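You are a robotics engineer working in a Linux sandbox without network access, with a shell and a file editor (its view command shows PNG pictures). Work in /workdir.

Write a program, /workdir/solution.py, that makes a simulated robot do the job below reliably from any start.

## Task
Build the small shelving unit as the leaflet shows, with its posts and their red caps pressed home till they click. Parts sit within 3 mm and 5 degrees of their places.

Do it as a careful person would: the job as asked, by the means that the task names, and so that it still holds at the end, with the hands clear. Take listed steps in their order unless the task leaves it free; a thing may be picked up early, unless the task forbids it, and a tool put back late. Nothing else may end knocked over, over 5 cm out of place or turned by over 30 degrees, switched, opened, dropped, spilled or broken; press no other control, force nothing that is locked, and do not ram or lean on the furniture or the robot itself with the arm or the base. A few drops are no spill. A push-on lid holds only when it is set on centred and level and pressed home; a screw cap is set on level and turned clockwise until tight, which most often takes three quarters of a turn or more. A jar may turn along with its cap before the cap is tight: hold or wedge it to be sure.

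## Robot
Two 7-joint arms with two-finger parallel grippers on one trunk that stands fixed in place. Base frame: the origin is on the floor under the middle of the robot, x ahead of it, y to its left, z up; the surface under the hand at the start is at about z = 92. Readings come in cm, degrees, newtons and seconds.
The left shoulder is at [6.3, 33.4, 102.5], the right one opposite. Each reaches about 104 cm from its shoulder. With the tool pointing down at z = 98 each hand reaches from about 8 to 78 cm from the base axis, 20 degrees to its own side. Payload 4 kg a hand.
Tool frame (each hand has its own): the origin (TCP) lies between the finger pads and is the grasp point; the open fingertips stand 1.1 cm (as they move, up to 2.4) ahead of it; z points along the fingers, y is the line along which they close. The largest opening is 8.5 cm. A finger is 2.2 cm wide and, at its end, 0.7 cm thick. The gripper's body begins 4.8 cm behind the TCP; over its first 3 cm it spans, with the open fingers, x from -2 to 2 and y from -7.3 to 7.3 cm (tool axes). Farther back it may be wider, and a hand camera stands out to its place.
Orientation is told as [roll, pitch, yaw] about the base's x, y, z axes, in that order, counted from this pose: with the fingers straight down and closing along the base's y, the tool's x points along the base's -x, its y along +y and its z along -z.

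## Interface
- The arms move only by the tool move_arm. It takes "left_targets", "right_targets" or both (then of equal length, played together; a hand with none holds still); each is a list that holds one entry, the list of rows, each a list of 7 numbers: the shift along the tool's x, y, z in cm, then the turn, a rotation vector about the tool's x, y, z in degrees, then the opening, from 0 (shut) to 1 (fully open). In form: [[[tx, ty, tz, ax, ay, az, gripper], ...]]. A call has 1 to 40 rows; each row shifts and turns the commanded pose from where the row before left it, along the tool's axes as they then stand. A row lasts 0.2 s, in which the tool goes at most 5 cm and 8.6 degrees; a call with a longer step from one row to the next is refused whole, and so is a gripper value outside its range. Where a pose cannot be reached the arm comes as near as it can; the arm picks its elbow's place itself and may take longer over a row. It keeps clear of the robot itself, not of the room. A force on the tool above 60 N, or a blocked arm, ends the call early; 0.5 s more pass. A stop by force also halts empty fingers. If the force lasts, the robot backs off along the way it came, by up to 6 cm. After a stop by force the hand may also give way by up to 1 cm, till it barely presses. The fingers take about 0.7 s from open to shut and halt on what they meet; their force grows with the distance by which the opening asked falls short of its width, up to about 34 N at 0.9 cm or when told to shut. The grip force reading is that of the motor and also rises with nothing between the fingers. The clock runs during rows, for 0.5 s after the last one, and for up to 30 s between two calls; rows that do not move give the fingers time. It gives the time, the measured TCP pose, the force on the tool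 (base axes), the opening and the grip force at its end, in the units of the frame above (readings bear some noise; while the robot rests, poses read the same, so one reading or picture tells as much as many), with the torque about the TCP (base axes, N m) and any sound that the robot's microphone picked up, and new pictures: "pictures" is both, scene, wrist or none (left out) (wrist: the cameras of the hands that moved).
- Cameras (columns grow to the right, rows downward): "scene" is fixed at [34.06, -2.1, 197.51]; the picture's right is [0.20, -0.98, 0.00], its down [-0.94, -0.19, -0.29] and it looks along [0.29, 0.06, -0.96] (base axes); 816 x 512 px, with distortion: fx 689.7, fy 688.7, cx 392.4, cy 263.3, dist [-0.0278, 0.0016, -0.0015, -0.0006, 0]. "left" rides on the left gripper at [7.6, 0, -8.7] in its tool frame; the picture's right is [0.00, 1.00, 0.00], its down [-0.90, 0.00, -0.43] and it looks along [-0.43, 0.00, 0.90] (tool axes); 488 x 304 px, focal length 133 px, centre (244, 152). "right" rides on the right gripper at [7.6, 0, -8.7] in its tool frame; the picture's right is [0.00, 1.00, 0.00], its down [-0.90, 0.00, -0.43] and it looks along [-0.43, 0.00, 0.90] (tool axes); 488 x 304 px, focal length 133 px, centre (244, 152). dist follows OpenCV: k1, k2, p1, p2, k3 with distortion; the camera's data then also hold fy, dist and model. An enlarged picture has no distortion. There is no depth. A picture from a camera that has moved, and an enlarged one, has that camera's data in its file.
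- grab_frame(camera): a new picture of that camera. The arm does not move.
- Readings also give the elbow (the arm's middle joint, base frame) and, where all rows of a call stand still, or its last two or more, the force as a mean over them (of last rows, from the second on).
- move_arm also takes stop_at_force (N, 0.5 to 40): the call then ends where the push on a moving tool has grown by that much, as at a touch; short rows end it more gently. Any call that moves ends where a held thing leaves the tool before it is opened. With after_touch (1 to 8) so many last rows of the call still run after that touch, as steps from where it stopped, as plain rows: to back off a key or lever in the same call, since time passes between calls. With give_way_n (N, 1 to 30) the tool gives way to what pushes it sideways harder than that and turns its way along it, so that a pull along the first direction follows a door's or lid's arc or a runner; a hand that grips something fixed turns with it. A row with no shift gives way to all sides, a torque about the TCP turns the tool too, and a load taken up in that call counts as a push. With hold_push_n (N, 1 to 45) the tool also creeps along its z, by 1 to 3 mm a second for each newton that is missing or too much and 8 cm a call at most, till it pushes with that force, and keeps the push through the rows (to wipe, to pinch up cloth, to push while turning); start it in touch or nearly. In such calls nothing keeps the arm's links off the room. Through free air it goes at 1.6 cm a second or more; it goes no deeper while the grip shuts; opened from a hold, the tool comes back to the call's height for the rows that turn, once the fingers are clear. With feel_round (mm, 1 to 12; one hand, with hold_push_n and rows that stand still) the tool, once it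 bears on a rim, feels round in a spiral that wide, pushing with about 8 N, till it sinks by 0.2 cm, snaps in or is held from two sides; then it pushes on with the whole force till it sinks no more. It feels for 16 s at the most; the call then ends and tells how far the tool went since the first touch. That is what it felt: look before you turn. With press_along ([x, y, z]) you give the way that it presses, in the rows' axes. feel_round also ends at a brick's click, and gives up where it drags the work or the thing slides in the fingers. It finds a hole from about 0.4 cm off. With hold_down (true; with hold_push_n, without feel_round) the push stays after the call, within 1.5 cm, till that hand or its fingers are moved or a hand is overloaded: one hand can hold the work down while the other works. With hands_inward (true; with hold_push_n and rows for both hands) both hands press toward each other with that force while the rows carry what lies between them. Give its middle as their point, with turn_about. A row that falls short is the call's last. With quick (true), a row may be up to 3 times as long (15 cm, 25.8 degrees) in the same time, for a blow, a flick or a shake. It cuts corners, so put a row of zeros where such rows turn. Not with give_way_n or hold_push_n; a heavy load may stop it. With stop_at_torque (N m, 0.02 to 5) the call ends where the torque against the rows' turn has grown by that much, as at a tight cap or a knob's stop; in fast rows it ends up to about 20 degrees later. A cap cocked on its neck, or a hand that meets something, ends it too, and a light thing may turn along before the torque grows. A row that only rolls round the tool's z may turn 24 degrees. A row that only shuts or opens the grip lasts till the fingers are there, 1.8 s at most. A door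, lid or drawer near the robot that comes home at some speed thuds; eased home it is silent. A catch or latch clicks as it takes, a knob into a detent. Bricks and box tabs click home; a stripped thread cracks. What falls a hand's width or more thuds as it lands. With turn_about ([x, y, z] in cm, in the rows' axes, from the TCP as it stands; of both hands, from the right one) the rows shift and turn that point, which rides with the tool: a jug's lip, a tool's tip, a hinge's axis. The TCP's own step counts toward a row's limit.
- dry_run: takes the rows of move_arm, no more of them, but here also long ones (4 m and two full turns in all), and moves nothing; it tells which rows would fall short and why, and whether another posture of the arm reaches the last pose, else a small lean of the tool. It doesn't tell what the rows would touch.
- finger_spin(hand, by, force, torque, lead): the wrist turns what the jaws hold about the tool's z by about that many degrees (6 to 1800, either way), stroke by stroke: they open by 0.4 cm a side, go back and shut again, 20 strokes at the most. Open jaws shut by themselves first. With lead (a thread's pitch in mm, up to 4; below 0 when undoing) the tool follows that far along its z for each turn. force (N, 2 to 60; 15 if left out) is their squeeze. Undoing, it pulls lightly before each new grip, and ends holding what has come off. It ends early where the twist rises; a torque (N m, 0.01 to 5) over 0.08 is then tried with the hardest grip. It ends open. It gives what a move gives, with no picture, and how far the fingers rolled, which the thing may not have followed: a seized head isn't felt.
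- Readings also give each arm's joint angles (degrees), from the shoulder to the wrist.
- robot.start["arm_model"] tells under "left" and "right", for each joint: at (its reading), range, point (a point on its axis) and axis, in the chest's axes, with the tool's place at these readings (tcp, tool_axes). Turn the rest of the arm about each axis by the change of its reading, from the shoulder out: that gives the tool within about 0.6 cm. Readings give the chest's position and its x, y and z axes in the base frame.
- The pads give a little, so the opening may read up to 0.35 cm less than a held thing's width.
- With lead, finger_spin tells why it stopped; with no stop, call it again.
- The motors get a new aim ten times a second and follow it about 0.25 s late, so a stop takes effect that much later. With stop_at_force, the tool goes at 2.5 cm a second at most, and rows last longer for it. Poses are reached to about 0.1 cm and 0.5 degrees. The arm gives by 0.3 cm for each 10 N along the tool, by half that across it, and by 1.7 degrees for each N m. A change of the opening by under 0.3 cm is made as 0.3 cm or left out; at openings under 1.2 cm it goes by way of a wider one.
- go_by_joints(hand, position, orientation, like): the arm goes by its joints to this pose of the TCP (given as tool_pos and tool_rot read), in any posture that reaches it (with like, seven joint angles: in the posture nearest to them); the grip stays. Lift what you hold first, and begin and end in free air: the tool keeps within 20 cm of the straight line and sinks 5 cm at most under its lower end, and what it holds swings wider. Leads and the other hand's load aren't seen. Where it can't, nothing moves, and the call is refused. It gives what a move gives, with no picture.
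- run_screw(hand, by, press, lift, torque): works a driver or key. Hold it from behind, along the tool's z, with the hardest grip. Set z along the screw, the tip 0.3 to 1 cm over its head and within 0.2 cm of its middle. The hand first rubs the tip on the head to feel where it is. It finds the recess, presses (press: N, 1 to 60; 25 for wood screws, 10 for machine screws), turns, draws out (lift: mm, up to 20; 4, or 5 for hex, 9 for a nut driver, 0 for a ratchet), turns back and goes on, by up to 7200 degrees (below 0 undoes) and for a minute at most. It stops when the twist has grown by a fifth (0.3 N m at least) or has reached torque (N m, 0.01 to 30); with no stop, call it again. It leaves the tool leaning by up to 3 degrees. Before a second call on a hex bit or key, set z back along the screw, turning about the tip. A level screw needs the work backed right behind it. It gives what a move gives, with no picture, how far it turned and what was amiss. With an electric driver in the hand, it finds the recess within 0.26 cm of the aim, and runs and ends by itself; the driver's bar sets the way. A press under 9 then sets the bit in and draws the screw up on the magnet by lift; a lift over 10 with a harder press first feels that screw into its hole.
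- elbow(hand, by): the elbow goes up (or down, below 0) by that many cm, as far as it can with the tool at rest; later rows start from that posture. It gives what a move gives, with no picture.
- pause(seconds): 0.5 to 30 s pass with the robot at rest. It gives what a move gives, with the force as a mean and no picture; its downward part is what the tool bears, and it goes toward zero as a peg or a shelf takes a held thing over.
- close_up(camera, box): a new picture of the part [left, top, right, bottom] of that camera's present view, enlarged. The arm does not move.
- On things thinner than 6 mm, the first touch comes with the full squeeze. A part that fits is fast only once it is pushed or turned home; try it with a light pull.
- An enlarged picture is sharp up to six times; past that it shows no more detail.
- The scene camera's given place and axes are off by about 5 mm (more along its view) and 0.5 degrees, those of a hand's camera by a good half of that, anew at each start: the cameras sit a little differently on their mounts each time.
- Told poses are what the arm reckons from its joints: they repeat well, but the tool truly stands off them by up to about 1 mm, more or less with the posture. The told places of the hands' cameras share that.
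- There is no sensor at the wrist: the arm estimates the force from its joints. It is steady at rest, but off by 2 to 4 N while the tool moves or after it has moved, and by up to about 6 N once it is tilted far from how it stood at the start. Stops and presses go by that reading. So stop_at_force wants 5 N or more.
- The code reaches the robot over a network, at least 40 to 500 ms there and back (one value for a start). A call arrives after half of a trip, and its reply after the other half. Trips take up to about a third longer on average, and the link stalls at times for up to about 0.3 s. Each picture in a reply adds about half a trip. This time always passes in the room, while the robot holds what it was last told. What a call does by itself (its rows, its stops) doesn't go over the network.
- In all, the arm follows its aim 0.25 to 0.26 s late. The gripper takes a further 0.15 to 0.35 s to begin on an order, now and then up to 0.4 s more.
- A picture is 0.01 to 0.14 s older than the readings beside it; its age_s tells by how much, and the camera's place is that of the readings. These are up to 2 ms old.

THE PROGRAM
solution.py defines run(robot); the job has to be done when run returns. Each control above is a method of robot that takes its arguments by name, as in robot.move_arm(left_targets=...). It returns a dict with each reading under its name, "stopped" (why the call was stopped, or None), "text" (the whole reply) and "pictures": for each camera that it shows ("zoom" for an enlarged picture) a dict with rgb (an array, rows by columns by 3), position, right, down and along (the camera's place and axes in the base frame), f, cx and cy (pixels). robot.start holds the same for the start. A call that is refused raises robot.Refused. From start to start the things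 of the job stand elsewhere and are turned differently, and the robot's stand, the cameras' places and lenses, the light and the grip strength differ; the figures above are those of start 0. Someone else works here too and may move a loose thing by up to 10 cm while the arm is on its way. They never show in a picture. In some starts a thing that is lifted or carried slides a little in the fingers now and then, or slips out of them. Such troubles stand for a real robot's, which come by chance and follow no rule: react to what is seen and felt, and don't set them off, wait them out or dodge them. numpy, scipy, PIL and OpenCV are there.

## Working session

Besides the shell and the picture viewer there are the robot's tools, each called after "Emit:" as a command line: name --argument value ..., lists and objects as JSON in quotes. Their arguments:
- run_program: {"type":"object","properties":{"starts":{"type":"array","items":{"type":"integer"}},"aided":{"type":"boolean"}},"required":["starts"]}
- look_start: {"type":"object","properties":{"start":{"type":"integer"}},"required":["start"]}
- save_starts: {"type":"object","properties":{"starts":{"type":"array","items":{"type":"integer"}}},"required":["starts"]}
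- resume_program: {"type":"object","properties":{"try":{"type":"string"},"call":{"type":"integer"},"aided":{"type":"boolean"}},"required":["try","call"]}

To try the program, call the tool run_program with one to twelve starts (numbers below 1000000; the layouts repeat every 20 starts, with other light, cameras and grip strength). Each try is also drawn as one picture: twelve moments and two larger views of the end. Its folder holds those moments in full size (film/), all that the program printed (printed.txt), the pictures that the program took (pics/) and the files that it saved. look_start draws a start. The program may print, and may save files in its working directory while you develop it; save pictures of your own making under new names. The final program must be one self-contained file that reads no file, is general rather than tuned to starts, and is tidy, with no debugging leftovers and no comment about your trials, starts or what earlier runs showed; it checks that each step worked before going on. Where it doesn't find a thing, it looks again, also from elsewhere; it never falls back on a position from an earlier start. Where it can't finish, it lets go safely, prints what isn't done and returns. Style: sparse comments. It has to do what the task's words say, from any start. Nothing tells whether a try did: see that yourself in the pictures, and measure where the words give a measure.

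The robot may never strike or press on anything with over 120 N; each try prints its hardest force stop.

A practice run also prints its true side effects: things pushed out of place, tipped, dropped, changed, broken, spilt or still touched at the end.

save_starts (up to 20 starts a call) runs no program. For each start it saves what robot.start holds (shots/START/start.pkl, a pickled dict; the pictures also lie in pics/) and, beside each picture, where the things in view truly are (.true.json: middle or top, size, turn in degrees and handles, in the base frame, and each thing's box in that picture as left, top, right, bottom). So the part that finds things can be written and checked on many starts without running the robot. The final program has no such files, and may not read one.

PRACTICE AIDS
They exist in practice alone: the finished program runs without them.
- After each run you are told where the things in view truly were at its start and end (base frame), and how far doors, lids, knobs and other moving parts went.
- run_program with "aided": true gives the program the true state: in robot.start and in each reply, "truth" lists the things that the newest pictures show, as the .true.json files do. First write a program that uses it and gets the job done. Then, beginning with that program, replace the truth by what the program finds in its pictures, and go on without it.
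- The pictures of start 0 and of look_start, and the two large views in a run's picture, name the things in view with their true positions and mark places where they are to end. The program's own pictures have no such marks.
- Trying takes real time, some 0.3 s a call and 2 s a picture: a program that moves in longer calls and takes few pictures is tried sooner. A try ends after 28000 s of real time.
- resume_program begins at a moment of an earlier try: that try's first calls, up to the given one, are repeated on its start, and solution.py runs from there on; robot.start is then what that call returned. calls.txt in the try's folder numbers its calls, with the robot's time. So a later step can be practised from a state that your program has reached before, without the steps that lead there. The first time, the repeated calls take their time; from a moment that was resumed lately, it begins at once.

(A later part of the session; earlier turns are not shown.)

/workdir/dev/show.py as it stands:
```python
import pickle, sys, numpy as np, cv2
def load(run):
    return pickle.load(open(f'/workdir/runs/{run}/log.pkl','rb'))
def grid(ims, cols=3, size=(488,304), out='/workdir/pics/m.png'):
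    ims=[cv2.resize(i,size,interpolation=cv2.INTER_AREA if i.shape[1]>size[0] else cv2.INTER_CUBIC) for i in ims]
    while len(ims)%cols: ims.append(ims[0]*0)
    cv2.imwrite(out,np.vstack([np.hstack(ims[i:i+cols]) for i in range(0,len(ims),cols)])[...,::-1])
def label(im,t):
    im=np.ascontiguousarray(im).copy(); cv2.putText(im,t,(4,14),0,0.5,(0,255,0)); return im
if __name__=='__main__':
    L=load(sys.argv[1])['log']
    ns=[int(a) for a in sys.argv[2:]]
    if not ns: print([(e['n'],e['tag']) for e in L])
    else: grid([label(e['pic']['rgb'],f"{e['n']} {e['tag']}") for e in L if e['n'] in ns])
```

Emit:
run_program --starts '[30,31,32,33,34,35,36,37,38,39]' --aided true

```text
start 30: the program ran to its end; ended at 1157 s after 508 calls; force stops 0; side effects: none; picture: runs/014_start30/film.png
truly, at the start (base frame, cm): short spacer middle [59.5, -11.0, 95.4], turned -90.0 degrees; short spacer middle [59.5, -17.2, 95.4], turned -90.0 degrees; short spacer middle [59.5, -23.4, 95.4], turned -90.0 degrees; short spacer middle [59.5, -29.6, 95.4], turned -90.0 degrees; basket shelf middle [63.0, 28.1, 94.3], turned 0.0 degrees; long spacer middle [66.5, -11.0, 96.4], turned -90.0 degrees; long spacer middle [66.5, -17.2, 96.4], turned -90.0 degrees; long spacer middle [66.5, -23.4, 96.4], turned -90.0 degrees; long spacer middle [66.5, -29.6, 96.4], turned -90.0 degrees; basket shelf middle [63.0, 43.1, 94.3], turned 0.0 degrees; steel post middle [73.5, -11.0, 102.7], turned -90.0 degrees; steel post middle [73.5, -17.2, 102.7], turned -90.0 degrees; steel post middle [73.5, -23.4, 102.7], turned -90.0 degrees; steel post middle [73.5, -29.6, 102.7], turned -90.0 degrees; post cap middle [53.0, -11.0, 94.1], turned -90.0 degrees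; post cap middle [53.0, -17.2, 94.1], turned -90.0 degrees
truly, at the end (base frame, cm): short spacer middle [67.0, -1.0, 98.4], turned -19.0 degrees; short spacer middle [56.9, 16.9, 98.4], turned -58.0 degrees; short spacer middle [56.9, -1.1, 98.4], turned -50.0 degrees; basket shelf middle [61.9, 8.0, 101.8], turned -90.0 degrees; long spacer middle [67.0, -1.0, 106.1], turned 10.0 degrees; long spacer middle [56.9, 17.0, 106.1], turned -39.0 degrees; long spacer middle [57.0, -1.0, 106.1], turned -50.0 degrees; basket shelf middle [61.9, 8.0, 110.5], turned -90.0 degrees; steel post middle [66.9, 17.0, 103.5], turned -60.0 degrees; steel post middle [67.0, -1.0, 103.5], turned -80.0 degrees; post cap middle [66.9, 17.0, 112.7], turned -50.0 degrees; post cap middle [67.0, -1.0, 112.7], turned -121.0 degrees; post cap middle [56.9, 17.0, 112.7], turned -100.0 degrees; post cap middle [57.0, -1.0, 112.7], turned -99.0 degrees; raisin box middle [29.7, -53.8, 98.7], turned 0.0 degrees; can of soup middle [42.8, -54.0, 97.5], turned -70.0 degrees
Looking round again: the shelf is not where it was.
TRUTH [([61.9, 8.0, 101.8], 0, -90.0), ([66.9, 39.8, 94.3], 0, 2.0)]
FOUND [([67.0, 39.8, 94.3], 0)]
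The shelving unit is built.
cpu 200 pictures 128 calls 508

start 31: the program ran to its end; ended at 1162 s after 490 calls; force stops 0; side effects: none; picture: runs/014_start31/film.png
truly, at the start (base frame, cm): short spacer middle [59.5, -11.0, 95.4], turned -90.0 degrees; short spacer middle [59.5, -17.2, 95.4], turned -90.0 degrees; short spacer middle [59.5, -23.4, 95.4], turned -90.0 degrees; short spacer middle [59.5, -29.6, 95.4], turned -90.0 degrees; basket shelf middle [63.0, 28.1, 94.3], turned 0.0 degrees; long spacer middle [66.5, -11.0, 96.4], turned -90.0 degrees; long spacer middle [66.5, -17.2, 96.4], turned -90.0 degrees; long spacer middle [66.5, -23.4, 96.4], turned -90.0 degrees; long spacer middle [66.5, -29.6, 96.4], turned -90.0 degrees; basket shelf middle [63.0, 43.1, 94.3], turned 0.0 degrees; steel post middle [73.5, -11.0, 102.7], turned -90.0 degrees; steel post middle [73.5, -17.2, 102.7], turned -90.0 degrees; steel post middle [73.5, -23.4, 102.7], turned -90.0 degrees; steel post middle [73.5, -29.6, 102.7], turned -90.0 degrees; post cap middle [53.0, -11.0, 94.1], turned -90.0 degrees; post cap middle [53.0, -17.2, 94.1], turned -90.0 degrees
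truly, at the end (base frame, cm): short spacer middle [67.1, -1.0, 98.4], turned -14.0 degrees; short spacer middle [57.0, 17.0, 98.4], turned -59.0 degrees; short spacer middle [57.0, -1.0, 98.4], turned -50.0 degrees; basket shelf middle [62.0, 8.0, 101.8], turned -90.0 degrees; long spacer middle [67.0, -1.0, 106.1], turned 10.0 degrees; long spacer middle [56.9, 17.0, 106.1], turned -24.0 degrees; long spacer middle [57.0, -1.0, 106.1], turned -48.0 degrees; basket shelf middle [62.0, 7.9, 110.5], turned -90.0 degrees; steel post middle [67.0, 17.0, 103.5], turned -60.0 degrees; steel post middle [67.0, -1.0, 103.5], turned -81.0 degrees; post cap middle [67.0, 17.0, 112.7], turned -60.0 degrees; post cap middle [67.0, -1.0, 112.7], turned -120.0 degrees; post cap middle [57.0, 17.0, 112.7], turned -100.0 degrees; post cap middle [57.0, -1.0, 112.7], turned -99.0 degrees; raisin box middle [29.7, -53.8, 98.7], turned 0.0 degrees; can of soup middle [42.8, -54.0, 97.5], turned -70.0 degrees
The shelving unit is built.
cpu 186 pictures 120 calls 490

start 32: the program ran to its end; ended at 427 s after 186 calls; force stops 0; side effects: small rack post is still touched; picture: runs/014_start32/film.png
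truly, at the start (base frame, cm): short spacer middle [59.5, -11.0, 95.4], turned -90.0 degrees; short spacer middle [59.5, -17.2, 95.4], turned -90.0 degrees; short spacer middle [59.5, -23.4, 95.4], turned -90.0 degrees; short spacer middle [59.5, -29.6, 95.4], turned -90.0 degrees; basket shelf middle [63.0, 28.1, 94.3], turned 0.0 degrees; long spacer middle [66.5, -11.0, 96.4], turned -90.0 degrees; long spacer middle [66.5, -17.2, 96.4], turned -90.0 degrees; long spacer middle [66.5, -23.4, 96.4], turned -90.0 degrees; long spacer middle [66.5, -29.6, 96.4], turned -90.0 degrees; basket shelf middle [63.0, 43.1, 94.3], turned 0.0 degrees; steel post middle [73.5, -11.0, 102.7], turned -90.0 degrees; steel post middle [73.5, -17.2, 102.7], turned -90.0 degrees; steel post middle [73.5, -23.4, 102.7], turned -90.0 degrees; steel post middle [73.5, -29.6, 102.7], turned -90.0 degrees; post cap middle [53.0, -11.0, 94.1], turned -90.0 degrees; post cap middle [53.0, -17.2, 94.1], turned -90.0 degrees
truly, at the end (base frame, cm): short spacer middle [59.5, -11.0, 95.4], turned -90.0 degrees; short spacer middle [59.5, -17.2, 95.4], turned -90.0 degrees; short spacer middle [59.5, -23.4, 95.4], turned -90.0 degrees; short spacer middle [59.5, -29.6, 95.4], turned -90.0 degrees; basket shelf middle [63.0, 28.1, 94.3], turned 0.0 degrees; long spacer middle [66.5, -11.0, 96.4], turned -90.0 degrees; long spacer middle [66.5, -17.2, 96.4], turned -90.0 degrees; long spacer middle [66.5, -23.4, 96.4], turned -90.0 degrees; long spacer middle [66.5, -29.6, 96.4], turned -90.0 degrees; basket shelf middle [63.0, 43.1, 94.3], turned 0.0 degrees; steel post middle [67.0, 17.0, 103.5], turned -59.0 degrees; steel post middle [67.0, -1.0, 103.5], turned -80.0 degrees;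 steel post middle [57.0, 17.0, 103.5], turned -50.0 degrees; steel post middle [36.1, -46.1, 125.6], turned -51.0 degrees; post cap middle [53.0, -11.0, 94.1], turned -90.0 degrees; post cap middle [53.0, -17.2, 94.1], turned -90.0 degrees
Not done: the post won't go into its place.
cpu 86 pictures 61 calls 186

start 33: the program ran to its end; ended at 410 s after 186 calls; force stops 0; side effects: small rack post is still touched; picture: runs/014_start33/film.png
truly, at the start (base frame, cm): short spacer middle [59.5, -11.0, 95.4], turned -90.0 degrees; short spacer middle [59.5, -17.2, 95.4], turned -90.0 degrees; short spacer middle [59.5, -23.4, 95.4], turned -90.0 degrees; short spacer middle [59.5, -29.6, 95.4], turned -90.0 degrees; basket shelf middle [63.0, 28.1, 94.3], turned 0.0 degrees; long spacer middle [66.5, -11.0, 96.4], turned -90.0 degrees; long spacer middle [66.5, -17.2, 96.4], turned -90.0 degrees; long spacer middle [66.5, -23.4, 96.4], turned -90.0 degrees; long spacer middle [66.5, -29.6, 96.4], turned -90.0 degrees; basket shelf middle [63.0, 43.1, 94.3], turned 0.0 degrees; steel post middle [73.5, -11.0, 102.7], turned -90.0 degrees; steel post middle [73.5, -17.2, 102.7], turned -90.0 degrees; steel post middle [73.5, -23.4, 102.7], turned -90.0 degrees; steel post middle [73.5, -29.6, 102.7], turned -90.0 degrees; post cap middle [53.0, -11.0, 94.1], turned -90.0 degrees; post cap middle [53.0, -17.2, 94.1], turned -90.0 degrees
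truly, at the end (base frame, cm): short spacer middle [59.5, -11.0, 95.4], turned -90.0 degrees; short spacer middle [59.5, -17.2, 95.4], turned -90.0 degrees; short spacer middle [59.5, -23.4, 95.4], turned -90.0 degrees; short spacer middle [59.5, -29.6, 95.4], turned -90.0 degrees; basket shelf middle [63.0, 28.1, 94.3], turned 0.0 degrees; long spacer middle [66.5, -11.0, 96.4], turned -90.0 degrees; long spacer middle [66.5, -17.2, 96.4], turned -90.0 degrees; long spacer middle [66.5, -23.4, 96.4], turned -90.0 degrees; long spacer middle [66.5, -29.6, 96.4], turned -90.0 degrees; basket shelf middle [63.0, 43.1, 94.3], turned 0.0 degrees; steel post middle [67.0, 17.0, 103.5], turned -56.0 degrees; steel post middle [67.0, -1.0, 103.5], turned -80.0 degrees; steel post middle [57.0, 17.0, 103.5], turned -50.0 degrees; steel post middle [36.2, -46.1, 125.5], turned -51.0 degrees; post cap middle [53.0, -11.0, 94.1], turned -90.0 degrees; post cap middle [53.0, -17.2, 94.1], turned -90.0 degrees
Not done: the post won't go into its place.
cpu 85 pictures 61 calls 186

start 34: the program ran to its end; ended at 1119 s after 549 calls; force stops 0; side effects: none; picture: runs/014_start34/film.png
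truly, at the start (base frame, cm): short spacer middle [59.5, -11.0, 95.4], turned -90.0 degrees; short spacer middle [59.5, -17.2, 95.4], turned -90.0 degrees; short spacer middle [59.5, -23.4, 95.4], turned -90.0 degrees; short spacer middle [59.5, -29.6, 95.4], turned -90.0 degrees; basket shelf middle [63.0, 28.1, 94.3], turned 0.0 degrees; long spacer middle [66.5, -11.0, 96.4], turned -90.0 degrees; long spacer middle [66.5, -17.2, 96.4], turned -90.0 degrees; long spacer middle [66.5, -23.4, 96.4], turned -90.0 degrees; long spacer middle [66.5, -29.6, 96.4], turned -90.0 degrees; basket shelf middle [63.0, 43.1, 94.3], turned 0.0 degrees; steel post middle [73.5, -11.0, 102.7], turned -90.0 degrees; steel post middle [73.5, -17.2, 102.7], turned -90.0 degrees; steel post middle [73.5, -23.4, 102.7], turned -90.0 degrees; steel post middle [73.5, -29.6, 102.7], turned -90.0 degrees; post cap middle [53.0, -11.0, 94.1], turned -90.0 degrees; post cap middle [53.0, -17.2, 94.1], turned -90.0 degrees
truly, at the end (base frame, cm): short spacer middle [67.0, -1.1, 98.4], turned -17.0 degrees; short spacer middle [57.0, 17.0, 98.4], turned -59.0 degrees; short spacer middle [57.0, -1.0, 98.4], turned -61.0 degrees; basket shelf middle [62.0, 7.9, 101.8], turned -90.0 degrees; long spacer middle [67.0, -1.0, 106.1], turned 9.0 degrees; long spacer middle [57.1, 17.0, 106.1], turned -40.0 degrees; long spacer middle [57.0, -1.0, 106.1], turned -47.0 degrees; basket shelf middle [62.0, 8.0, 110.5], turned -90.0 degrees; steel post middle [67.0, -1.0, 103.5], turned -80.0 degrees; post cap middle [67.0, 17.0, 112.7], turned -59.0 degrees; post cap middle [67.0, -1.0, 112.7], turned -121.0 degrees; post cap middle [57.0, 17.0, 112.7], turned -100.0 degrees; post cap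 middle [57.0, -1.0, 112.7], turned -99.0 degrees; raisin box middle [29.7, -53.8, 98.7], turned 0.0 degrees; can of soup middle [42.8, -54.0, 97.5], turned -70.0 degrees; mug middle [33.6, 54.3, 95.8], turned 168.0 degrees
Looking round again: the shelf slipped from the fingers.
TRUTH [([62.0, 7.9, 101.8], 0, -90.0), ([56.8, 36.9, 94.3], 0, -20.0)]
FOUND [([56.8, 37.0, 94.2], 0)]
The shelving unit is built.
cpu 217 pictures 138 calls 549

start 35: the program crashed; ended at 367 s after 159 calls; force stops 0; side effects: small rack post on the floor; picture: runs/014_start35/film.png
truly, at the start (base frame, cm): short spacer middle [59.5, -11.0, 95.4], turned -90.0 degrees; short spacer middle [59.5, -17.2, 95.4], turned -90.0 degrees; short spacer middle [59.5, -23.4, 95.4], turned -90.0 degrees; short spacer middle [59.5, -29.6, 95.4], turned -90.0 degrees; basket shelf middle [63.0, 28.1, 94.3], turned 0.0 degrees; long spacer middle [66.5, -11.0, 96.4], turned -90.0 degrees; long spacer middle [66.5, -17.2, 96.4], turned -90.0 degrees; long spacer middle [66.5, -23.4, 96.4], turned -90.0 degrees; long spacer middle [66.5, -29.6, 96.4], turned -90.0 degrees; basket shelf middle [63.0, 43.1, 94.3], turned 0.0 degrees; steel post middle [73.5, -11.0, 102.7], turned -90.0 degrees; steel post middle [73.5, -17.2, 102.7], turned -90.0 degrees; steel post middle [73.5, -23.4, 102.7], turned -90.0 degrees; steel post middle [73.5, -29.6, 102.7], turned -90.0 degrees; post cap middle [53.0, -11.0, 94.1], turned -90.0 degrees; post cap middle [53.0, -17.2, 94.1], turned -90.0 degrees
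truly, at the end (base frame, cm): short spacer middle [59.5, -11.0, 95.4], turned -90.0 degrees; short spacer middle [59.5, -17.2, 95.4], turned -90.0 degrees; short spacer middle [59.5, -23.4, 95.4], turned -90.0 degrees; short spacer middle [59.5, -29.6, 95.4], turned -90.0 degrees; basket shelf middle [63.0, 28.1, 94.3], turned 0.0 degrees; long spacer middle [66.5, -11.0, 96.4], turned -90.0 degrees; long spacer middle [66.5, -17.2, 96.4], turned -90.0 degrees; long spacer middle [66.5, -23.4, 96.4], turned -90.0 degrees; long spacer middle [66.5, -29.6, 96.4], turned -90.0 degrees; basket shelf middle [63.0, 43.1, 94.3], turned 0.0 degrees; steel post middle [67.0, 17.0, 103.5], turned -52.0 degrees; steel post middle [66.9, -1.0, 103.5], turned -72.0 degrees; steel post middle [57.0, 17.0, 103.5], turned -51.0 degrees; steel post middle [18.3, -40.3, 63.0], turned -159.0 degrees; post cap middle [53.0, -11.0, 94.1], turned -90.0 degrees; post cap middle [53.0, -17.2, 94.1], turned -90.0 degrees
Not done: the post doesn't click.
cpu 81 pictures 55 calls 159
Traceback (most recent call last):
  File "solution.py", line 1243, in run
    _run(r)
    ~~~~^^^
  File "solution.py", line 1181, in run
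    builder.finish()
    ~~~~~~~~~~~~~~^^
  File "solution.py", line 1171, in finish
    self.park(self.active)
    ~~~~~~~~~^^^^^^^^^^^^^
  File "solution.py", line 931, in park
    self.reaches(arm, station(arm, *PARK))
    ~~~~~~~~~~~~^^^^^^^^^^^^^^^^^^^^^^^^^^
  File "solution.py", line 928, in reaches
    return bool(plans and self.travel(arm, plans))
                          ~~~~~~~~~~~^^^^^^^^^^^^
  File "solution.py", line 918, in travel
    plan = arm.travel(plans, self.obstacles(arm))
  File "solution.py", line 433, in travel
    if stops and self.follow(stops):
                 ~~~~~~~~~~~^^^^^^^
  File "solution.py", line 440, in follow
    self.swing(frame, q)
    ~~~~~~~~~~^^^^^^^^^^
  File "solution.py", line 356, in swing
    self.read(self.robot.go_by_joints(hand=self.side, position=goal[:3, 3].tolist(),
    ~~~~~~~~~^^^^^^^^^^^^^^^^^^^^^^^^^^^^^^^^^^^^^^^^^^^^^^^^^^^^^^^^^^^^^^^^^^^^^^^
  File "solution.py", line 301, in read
    raise Astray(f"the {kind} slipped from the fingers")
<run_path>.Astray: the post slipped from the fingers

start 36: the program ran to its end; ended at 963 s after 487 calls; force stops 0; side effects: none; picture: runs/014_start36/film.png
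truly, at the start (base frame, cm): short spacer middle [59.5, -11.0, 95.4], turned -90.0 degrees; short spacer middle [59.5, -17.2, 95.4], turned -90.0 degrees; short spacer middle [59.5, -23.4, 95.4], turned -90.0 degrees; short spacer middle [59.5, -29.6, 95.4], turned -90.0 degrees; basket shelf middle [63.0, 28.1, 94.3], turned 0.0 degrees; long spacer middle [66.5, -11.0, 96.4], turned -90.0 degrees; long spacer middle [66.5, -17.2, 96.4], turned -90.0 degrees; long spacer middle [66.5, -23.4, 96.4], turned -90.0 degrees; long spacer middle [66.5, -29.6, 96.4], turned -90.0 degrees; basket shelf middle [63.0, 43.1, 94.3], turned 0.0 degrees; steel post middle [73.5, -11.0, 102.7], turned -90.0 degrees; steel post middle [73.5, -17.2, 102.7], turned -90.0 degrees; steel post middle [73.5, -23.4, 102.7], turned -90.0 degrees; steel post middle [73.5, -29.6, 102.7], turned -90.0 degrees; post cap middle [53.0, -11.0, 94.1], turned -90.0 degrees; post cap middle [53.0, -17.2, 94.1], turned -90.0 degrees
truly, at the end (base frame, cm): short spacer middle [66.9, -1.0, 98.4], turned -19.0 degrees; short spacer middle [57.0, 17.0, 98.4], turned -59.0 degrees; short spacer middle [57.0, -1.0, 98.4], turned -51.0 degrees; basket shelf middle [62.0, 8.0, 101.8], turned -90.0 degrees; long spacer middle [67.0, 17.0, 106.1], turned -9.0 degrees; long spacer middle [67.0, -1.1, 106.1], turned 9.0 degrees; long spacer middle [57.0, 16.9, 106.1], turned -39.0 degrees; long spacer middle [57.0, -1.0, 106.1], turned -49.0 degrees; basket shelf middle [61.9, 8.1, 110.5], turned -90.0 degrees; steel post middle [67.0, 17.0, 103.5], turned -60.0 degrees; steel post middle [67.0, -1.0, 103.5], turned -80.0 degrees; post cap middle [67.0, 17.0, 112.7], turned -60.0 degrees; post cap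 middle [67.0, -1.0, 112.7], turned -120.0 degrees; post cap middle [57.0, 17.0, 112.7], turned -101.0 degrees; post cap middle [57.0, -1.0, 112.7], turned -100.0 degrees; raisin box middle [29.7, -53.8, 98.7], turned 0.0 degrees
The shelving unit is built.
cpu 186 pictures 120 calls 487

start 37: the program ran to its end; ended at 462 s after 186 calls; force stops 0; side effects: small rack post is still touched; picture: runs/014_start37/film.png
truly, at the start (base frame, cm): short spacer middle [59.5, -11.0, 95.4], turned -90.0 degrees; short spacer middle [59.5, -17.2, 95.4], turned -90.0 degrees; short spacer middle [59.5, -23.4, 95.4], turned -90.0 degrees; short spacer middle [59.5, -29.6, 95.4], turned -90.0 degrees; basket shelf middle [63.0, 28.1, 94.3], turned 0.0 degrees; long spacer middle [66.5, -11.0, 96.4], turned -90.0 degrees; long spacer middle [66.5, -17.2, 96.4], turned -90.0 degrees; long spacer middle [66.5, -23.4, 96.4], turned -90.0 degrees; long spacer middle [66.5, -29.6, 96.4], turned -90.0 degrees; basket shelf middle [63.0, 43.1, 94.3], turned 0.0 degrees; steel post middle [73.5, -11.0, 102.7], turned -90.0 degrees; steel post middle [73.5, -17.2, 102.7], turned -90.0 degrees; steel post middle [73.5, -23.4, 102.7], turned -90.0 degrees; steel post middle [73.5, -29.6, 102.7], turned -90.0 degrees; post cap middle [53.0, -11.0, 94.1], turned -90.0 degrees; post cap middle [53.0, -17.2, 94.1], turned -90.0 degrees
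truly, at the end (base frame, cm): short spacer middle [59.5, -11.0, 95.4], turned -90.0 degrees; short spacer middle [59.5, -17.2, 95.4], turned -90.0 degrees; short spacer middle [59.5, -23.4, 95.4], turned -90.0 degrees; short spacer middle [59.5, -29.6, 95.4], turned -90.0 degrees; basket shelf middle [63.0, 28.1, 94.3], turned 0.0 degrees; long spacer middle [66.5, -11.0, 96.4], turned -90.0 degrees; long spacer middle [66.5, -17.2, 96.4], turned -90.0 degrees; long spacer middle [66.5, -23.4, 96.4], turned -90.0 degrees; long spacer middle [66.5, -29.6, 96.4], turned -90.0 degrees; basket shelf middle [63.0, 43.1, 94.3], turned 0.0 degrees; steel post middle [67.0, 17.0, 103.5], turned -60.0 degrees; steel post middle [67.0, -1.0, 103.5], turned -77.0 degrees; steel post middle [57.0, 17.0, 103.5], turned -50.0 degrees; steel post middle [36.1, -46.1, 125.4], turned -58.0 degrees; post cap middle [53.0, -11.0, 94.1], turned -90.0 degrees; post cap middle [53.0, -17.2, 94.1], turned -90.0 degrees
Not done: the post won't go into its place.
cpu 88 pictures 61 calls 186

start 38: the program ran to its end; ended at 1115 s after 514 calls; force stops 0; side effects: none; picture: runs/014_start38/film.png
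truly, at the start (base frame, cm): short spacer middle [59.5, -11.0, 95.4], turned -90.0 degrees; short spacer middle [59.5, -17.2, 95.4], turned -90.0 degrees; short spacer middle [59.5, -23.4, 95.4], turned -90.0 degrees; short spacer middle [59.5, -29.6, 95.4], turned -90.0 degrees; basket shelf middle [63.0, 28.1, 94.3], turned 0.0 degrees; long spacer middle [66.5, -11.0, 96.4], turned -90.0 degrees; long spacer middle [66.5, -17.2, 96.4], turned -90.0 degrees; long spacer middle [66.5, -23.4, 96.4], turned -90.0 degrees; long spacer middle [66.5, -29.6, 96.4], turned -90.0 degrees; basket shelf middle [63.0, 43.1, 94.3], turned 0.0 degrees; steel post middle [73.5, -11.0, 102.7], turned -90.0 degrees; steel post middle [73.5, -17.2, 102.7], turned -90.0 degrees; steel post middle [73.5, -23.4, 102.7], turned -90.0 degrees; steel post middle [73.5, -29.6, 102.7], turned -90.0 degrees; post cap middle [53.0, -11.0, 94.1], turned -90.0 degrees; post cap middle [53.0, -17.2, 94.1], turned -90.0 degrees
truly, at the end (base frame, cm): short spacer middle [67.0, -0.9, 98.4], turned -17.0 degrees; short spacer middle [57.0, 17.0, 98.4], turned -58.0 degrees; short spacer middle [57.0, -1.0, 98.4], turned -51.0 degrees; basket shelf middle [62.0, 8.0, 101.8], turned -90.0 degrees; long spacer middle [67.0, -0.9, 106.1], turned 9.0 degrees; long spacer middle [57.0, 17.1, 106.1], turned -39.0 degrees; long spacer middle [57.0, -1.0, 106.1], turned -49.0 degrees; basket shelf middle [62.0, 8.0, 110.5], turned -90.0 degrees; steel post middle [67.0, 17.0, 103.5], turned -60.0 degrees; steel post middle [67.0, -1.0, 103.5], turned -80.0 degrees; post cap middle [67.0, 17.0, 112.7], turned -60.0 degrees; post cap middle [67.0, -1.0, 112.7], turned -120.0 degrees; post cap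 middle [57.0, 17.0, 112.7], turned -100.0 degrees; post cap middle [57.0, -1.0, 112.7], turned -98.0 degrees; raisin box middle [29.7, -53.8, 98.7], turned 0.0 degrees; can of soup middle [42.8, -54.0, 97.5], turned -70.0 degrees
Looking round again: the shelf is not where it was.
TRUTH [([62.0, 7.9, 101.8], 0, -90.0), ([69.6, 36.0, 94.3], 0, 0.0)]
FOUND [([69.6, 36.0, 94.4], 0)]
The shelving unit is built.
cpu 208 pictures 128 calls 514

start 39: the program ran to its end; ended at 1658 s after 747 calls; force stops 0; side effects: small rack cap is still touched; picture: runs/014_start39/film.png
truly, at the start (base frame, cm): short spacer middle [59.5, -11.0, 95.4], turned -90.0 degrees; short spacer middle [59.5, -17.2, 95.4], turned -90.0 degrees; short spacer middle [59.5, -23.4, 95.4], turned -90.0 degrees; short spacer middle [59.5, -29.6, 95.4], turned -90.0 degrees; basket shelf middle [63.0, 28.1, 94.3], turned 0.0 degrees; long spacer middle [66.5, -11.0, 96.4], turned -90.0 degrees; long spacer middle [66.5, -17.2, 96.4], turned -90.0 degrees; long spacer middle [66.5, -23.4, 96.4], turned -90.0 degrees; long spacer middle [66.5, -29.6, 96.4], turned -90.0 degrees; basket shelf middle [63.0, 43.1, 94.3], turned 0.0 degrees; steel post middle [73.5, -11.0, 102.7], turned -90.0 degrees; steel post middle [73.5, -17.2, 102.7], turned -90.0 degrees; steel post middle [73.5, -23.4, 102.7], turned -90.0 degrees; steel post middle [73.5, -29.6, 102.7], turned -90.0 degrees; post cap middle [53.0, -11.0, 94.1], turned -90.0 degrees; post cap middle [53.0, -17.2, 94.1], turned -90.0 degrees
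truly, at the end (base frame, cm): short spacer middle [36.4, -17.1, 97.3], turned -18.0 degrees; short spacer middle [43.0, -24.6, 97.8], turned 72.0 degrees; short spacer middle [56.3, -12.5, 99.0], turned 71.0 degrees; basket shelf middle [46.0, -14.8, 101.5], turned 42.0 degrees; long spacer middle [35.7, -17.2, 105.0], turned 123.0 degrees; long spacer middle [49.1, -5.2, 106.2], turned 151.0 degrees; long spacer middle [42.4, -24.6, 105.4], turned 94.0 degrees; long spacer middle [55.7, -12.6, 106.6], turned 90.0 degrees; basket shelf middle [45.3, -15.0, 110.1], turned 42.0 degrees; steel post middle [36.0, -17.2, 102.4], turned 72.0 degrees; steel post middle [42.6, -24.6, 102.8], turned 84.0 degrees; steel post middle [56.0, -12.6, 104.0], turned 62.0 degrees; post cap middle [35.2, -17.3, 111.5], turned 72.0 degrees; post cap middle [48.6, -5.3, 112.7], turned 12.0 degrees; post cap middle [35.7, -46.0, 124.4], turned 179.0 degrees; post cap middle [53.0, -29.7, 94.1], turned -90.0 degrees
Looking round again: the cap slipped from the fingers.
TRUTH [([66.9, 17.0, 112.7], 0, -60.0), ([67.0, -1.0, 112.7], 0, -120.0)]
FOUND [([53.0, -29.5, 94.1], 0), ([57.4, -15.3, 94.1], 0)]
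Looking round again: the cap can't be gripped.
TRUTH [([66.9, 17.0, 112.7], 0, -60.0), ([67.0, -1.0, 112.7], 0, -120.0)]
FOUND [([53.0, -29.5, 94.1], 0), ([57.5, -15.3, 94.1], 0)]
Looking round again: the cap can't be gripped.
TRUTH [([66.9, 17.0, 112.7], 0, -60.0), ([67.0, -1.0, 112.7], 0, -120.0)]
FOUND [([53.0, -29.5, 94.1], 0), ([57.4, -15.4, 94.1], 0)]
Looking round again: the cap can't be gripped.
TRUTH [([66.9, 17.0, 112.7], 0, -60.0), ([67.0, -1.0, 112.7], 0, -120.0)]
FOUND [([53.0, -29.5, 94.1], 0), ([57.5, -15.6, 94.1], 0)]
Looking round again: the cap can't be gripped.
TRUTH [([66.9, 17.0, 112.7], 0, -60.0), ([67.0, -1.0, 112.7], 0, -120.0)]
FOUND [([53.0, -29.5, 94.1], 0), ([56.9, -15.7, 94.1], 0)]
Not done: the cap doesn't click.
cpu 237 pictures 190 calls 747
```

```bash
cd /workdir && for s in 32 35; do echo "--- $s"; awk '/=== FIT/{n++} n==4' runs/014_start$s/moves.txt | grep -E 'in hand|down|push|stop_at' | cut -c1-200 | sed 's/q \[[^]]*\]//; s/  */ /g' | head -12; done; for s in 30 31 33 34 36 37 38 39; do grep -h 'post in hand' runs/014_start$s/moves.txt | head -4 | sed 's/.*turned/t/; s/  */ /g' | tr '\n' '|'; echo; done
python - <<'E'
import sys; sys.path.insert(0,'dev')
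from show import *
ims=[]
for r in (32,35,37):
    L=load(f'014_start{r}')['log']; sel=[e for e in L if e['tag']=='post' and e['state'][e['camera']+'_grip_width']<1.3][6:8]; ims+=[label(e['pic']['rgb'],f"{r} {e['n']}") for e in sel]
grid(ims,cols=4)
E
```

```text
--- 32
 #121 291s mo r [73.25, -29.06, 102.98] [-0.1, 60.0, 130.0] F [1.1, -2.8, 1.5] w 3.23 0.1 {'stop_at_force': 10} 
refine post in hand [ 57.18 -0.86 108.3 ] moved [ 0.19 0.07 -1.07] turned 0.7 score 0.39 ERR [ 0.28 0.04 -1.2 ] tilt 0/1
 #136 311s mo r [56.43, -0.72, 103.8] [-0.8, 61.1, 149.0] F [0.2, -5.0, 6.0] w 1.17 36.9 {'stop_at_force': 10} 
down post -0.97 False
refine post in hand [ 56.98 -0.87 108. ] moved [-0.07 0.03 -0.34] turned 0.6 score 0.38 ERR [ 0.18 0.13 -1.5 ] tilt 1/1
 #142 318s mo r [56.52, -0.73, 104.1] [-0.1, 60.3, 149.7] F [2.5, -4.3, -0.7] w 1.17 36.9 {'stop_at_force': 10} 
down post -1.02 False
refine post in hand [ 56.86 -0.87 106.72] moved [-0.02 -0.03 -1.25] turned 1.9 score 0.41 ERR [-0.24 0.23 -2.68] tilt 1/2
 #161 367s mo r [57.22, -1.12, 105.07] [-2.0, 58.8, -81.7] F [0.9, 2.0, 1.7] w 1.17 36.3 {'stop_at_force': 10} 
down post -1.31 False
refine post in hand [ 57.06 -1.02 106.27] moved [ 0.03 -0.16 -2.4 ] turned 2.9 score 0.42 ERR [-0.24 -0.02 -5.03] tilt 2/3
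 #167 375s mo r [57.29, -0.73, 107.56] [-2.4, 55.5, -81.6] F [0.5, 0.6, 1.3] w 1.17 36.2 {'stop_at_force': 10} 
--- 35
 #130 323s mo r [73.05, -29.39, 102.86] [-0.1, 60.3, 139.5] F [2.7, -0.5, -2.7] w 3.25 0.1 {'stop_at_force': 10} 
refine post in hand [ 56.77 -0.87 109.26] moved [-0.11 0.09 -0.09] turned 2.8 score 0.46 ERR [-0.23 0.23 -0.24] tilt 0/3
 #145 342s mo r [56.61, -0.87, 105.86] [-0.5, 63.2, 159.0] F [0.7, 1.3, -2.0] w 1.16 32.7 {'stop_at_force': 10} ['STOP 5 (right force on the tool changed']
down post 2.1 True
refine post in hand [ 56.78 -0.89 105.49] moved [-0.22 0.07 -0. ] turned 0.7 score 0.45 ERR [-0.42 0.21 -0.21] tilt 3/0
refine post in hand [ 56.62 -0.86 108.52] moved [-0.15 0.07 -0.07] turned 2.1 score 0.47 ERR [-0.48 0.24 -0.28] tilt 3/2
 #153 352s mo r [56.99, -1.09, 103.6] [-1.3, 65.9, 158.5] F [2.7, -1.5, -2.7] w 1.16 33.0 {'stop_at_force': 10} ['STOP 9 (right force on the tool changed']
down post -0.24 True
 #154 353s mo r [56.95, -1.03, 103.59] [-1.8, 66.5, 158.2] F [-0.5, -3.3, 19.6] w 1.16 32.7 {'hold_push_n': 20} 
 #155 355s mo r [56.9, -1.02, 102.95] [-2.1, 66.5, 157.9] F [-0.8, -2.9, 23.0] w 1.16 32.6 {'hold_push_n': 28} 
 #156 357s mo r [56.93, -0.99, 101.32] [-2.3, 66.5, 157.7] F [-1.7, -2.6, 24.5] w 1.16 32.6 {'hold_push_n': 36} 
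t 1.7 score 0.46 ERR [0.24 0.07 0.41] tilt 0/2|t 0.4 score 0.41 ERR [-0.03 -0.04 -0.26] tilt 0/0|t 0.1 score 0.53 ERR [ 0. -0.02 0. ] tilt 1/0|t 0.7 score 0.42 ERR [ 0.17 -0.06 -0.86] tilt 1/1|
t 0.5 score 0.50 ERR [ 0.01 0.06 -0.43] tilt 1/1|t 0.5 score 0.44 ERR [-0.09 0.01 -0.39] tilt 0/0|t 0.7 score 0.54 ERR [-0.15 0.05 -0.04] tilt 0/1|t 0.8 score 0.40 ERR [-0.09 0.05 -0.75] tilt 0/1|
t 0.9 score 0.50 ERR [-0.03 -0. -0.31] tilt 0/1|t 0.4 score 0.38 ERR [-0.08 -0. -0.71] tilt 0/0|t 0.6 score 0.48 ERR [-0.09 -0. -0.63] tilt 1/1|t 0.6 score 0.37 ERR [-0.15 0.01 -1.17] tilt 0/0|
t 0.2 score 0.50 ERR [ 0.04 0.08 -1.53] tilt 0/0|t 1.4 score 0.47 ERR [ 0.11 0.08 -1.41] tilt 1/1|t 1.6 score 0.46 ERR [-0.19 0.18 -0.62] tilt 2/3|t 1.3 score 0.45 ERR [-0.07 -0.05 -1.23] tilt 0/1|
t 0.1 score 0.55 ERR [-0.01 0.17 -0.2 ] tilt 1/0|t 0.5 score 0.36 ERR [-0.02 0.06 -0.43] tilt 0/0|t 0.1 score 0.55 ERR [-0.08 0.17 -0.06] tilt 0/0|t 0.2 score 0.42 ERR [ 0.17 0.03 -1.03] tilt 0/0|
t 0.4 score 0.50 ERR [-0.08 -0.03 0.04] tilt 0/1|t 1.5 score 0.47 ERR [-0.23 0.09 0.01] tilt 0/1|t 0.5 score 0.45 ERR [-0.01 -0.02 -0.06] tilt 0/0|t 0.4 score 0.38 ERR [ 0.06 -0.07 -1.27] tilt 0/0|
t 0.5 score 0.55 ERR [ 0. -0.13 0.03] tilt 0/1|t 0.3 score 0.39 ERR [-0.02 -0.08 -0.5 ] tilt 0/0|t 0.6 score 0.53 ERR [-0.07 -0.09 -0.16] tilt 0/1|t 0.4 score 0.36 ERR [-0.01 -0.03 -0.64] tilt 0/0|
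t 1.6 score 0.43 ERR [0.2 0.13 0.21] tilt 0/2|t 0.4 score 0.43 ERR [ 0.04 0.03 -0.33] tilt 0/0|t 0.2 score 0.52 ERR [-0.07 0.07 0. ] tilt 0/0|t 1.1 score 0.40 ERR [-0.18 0.08 -0.23] tilt 0/1|
```

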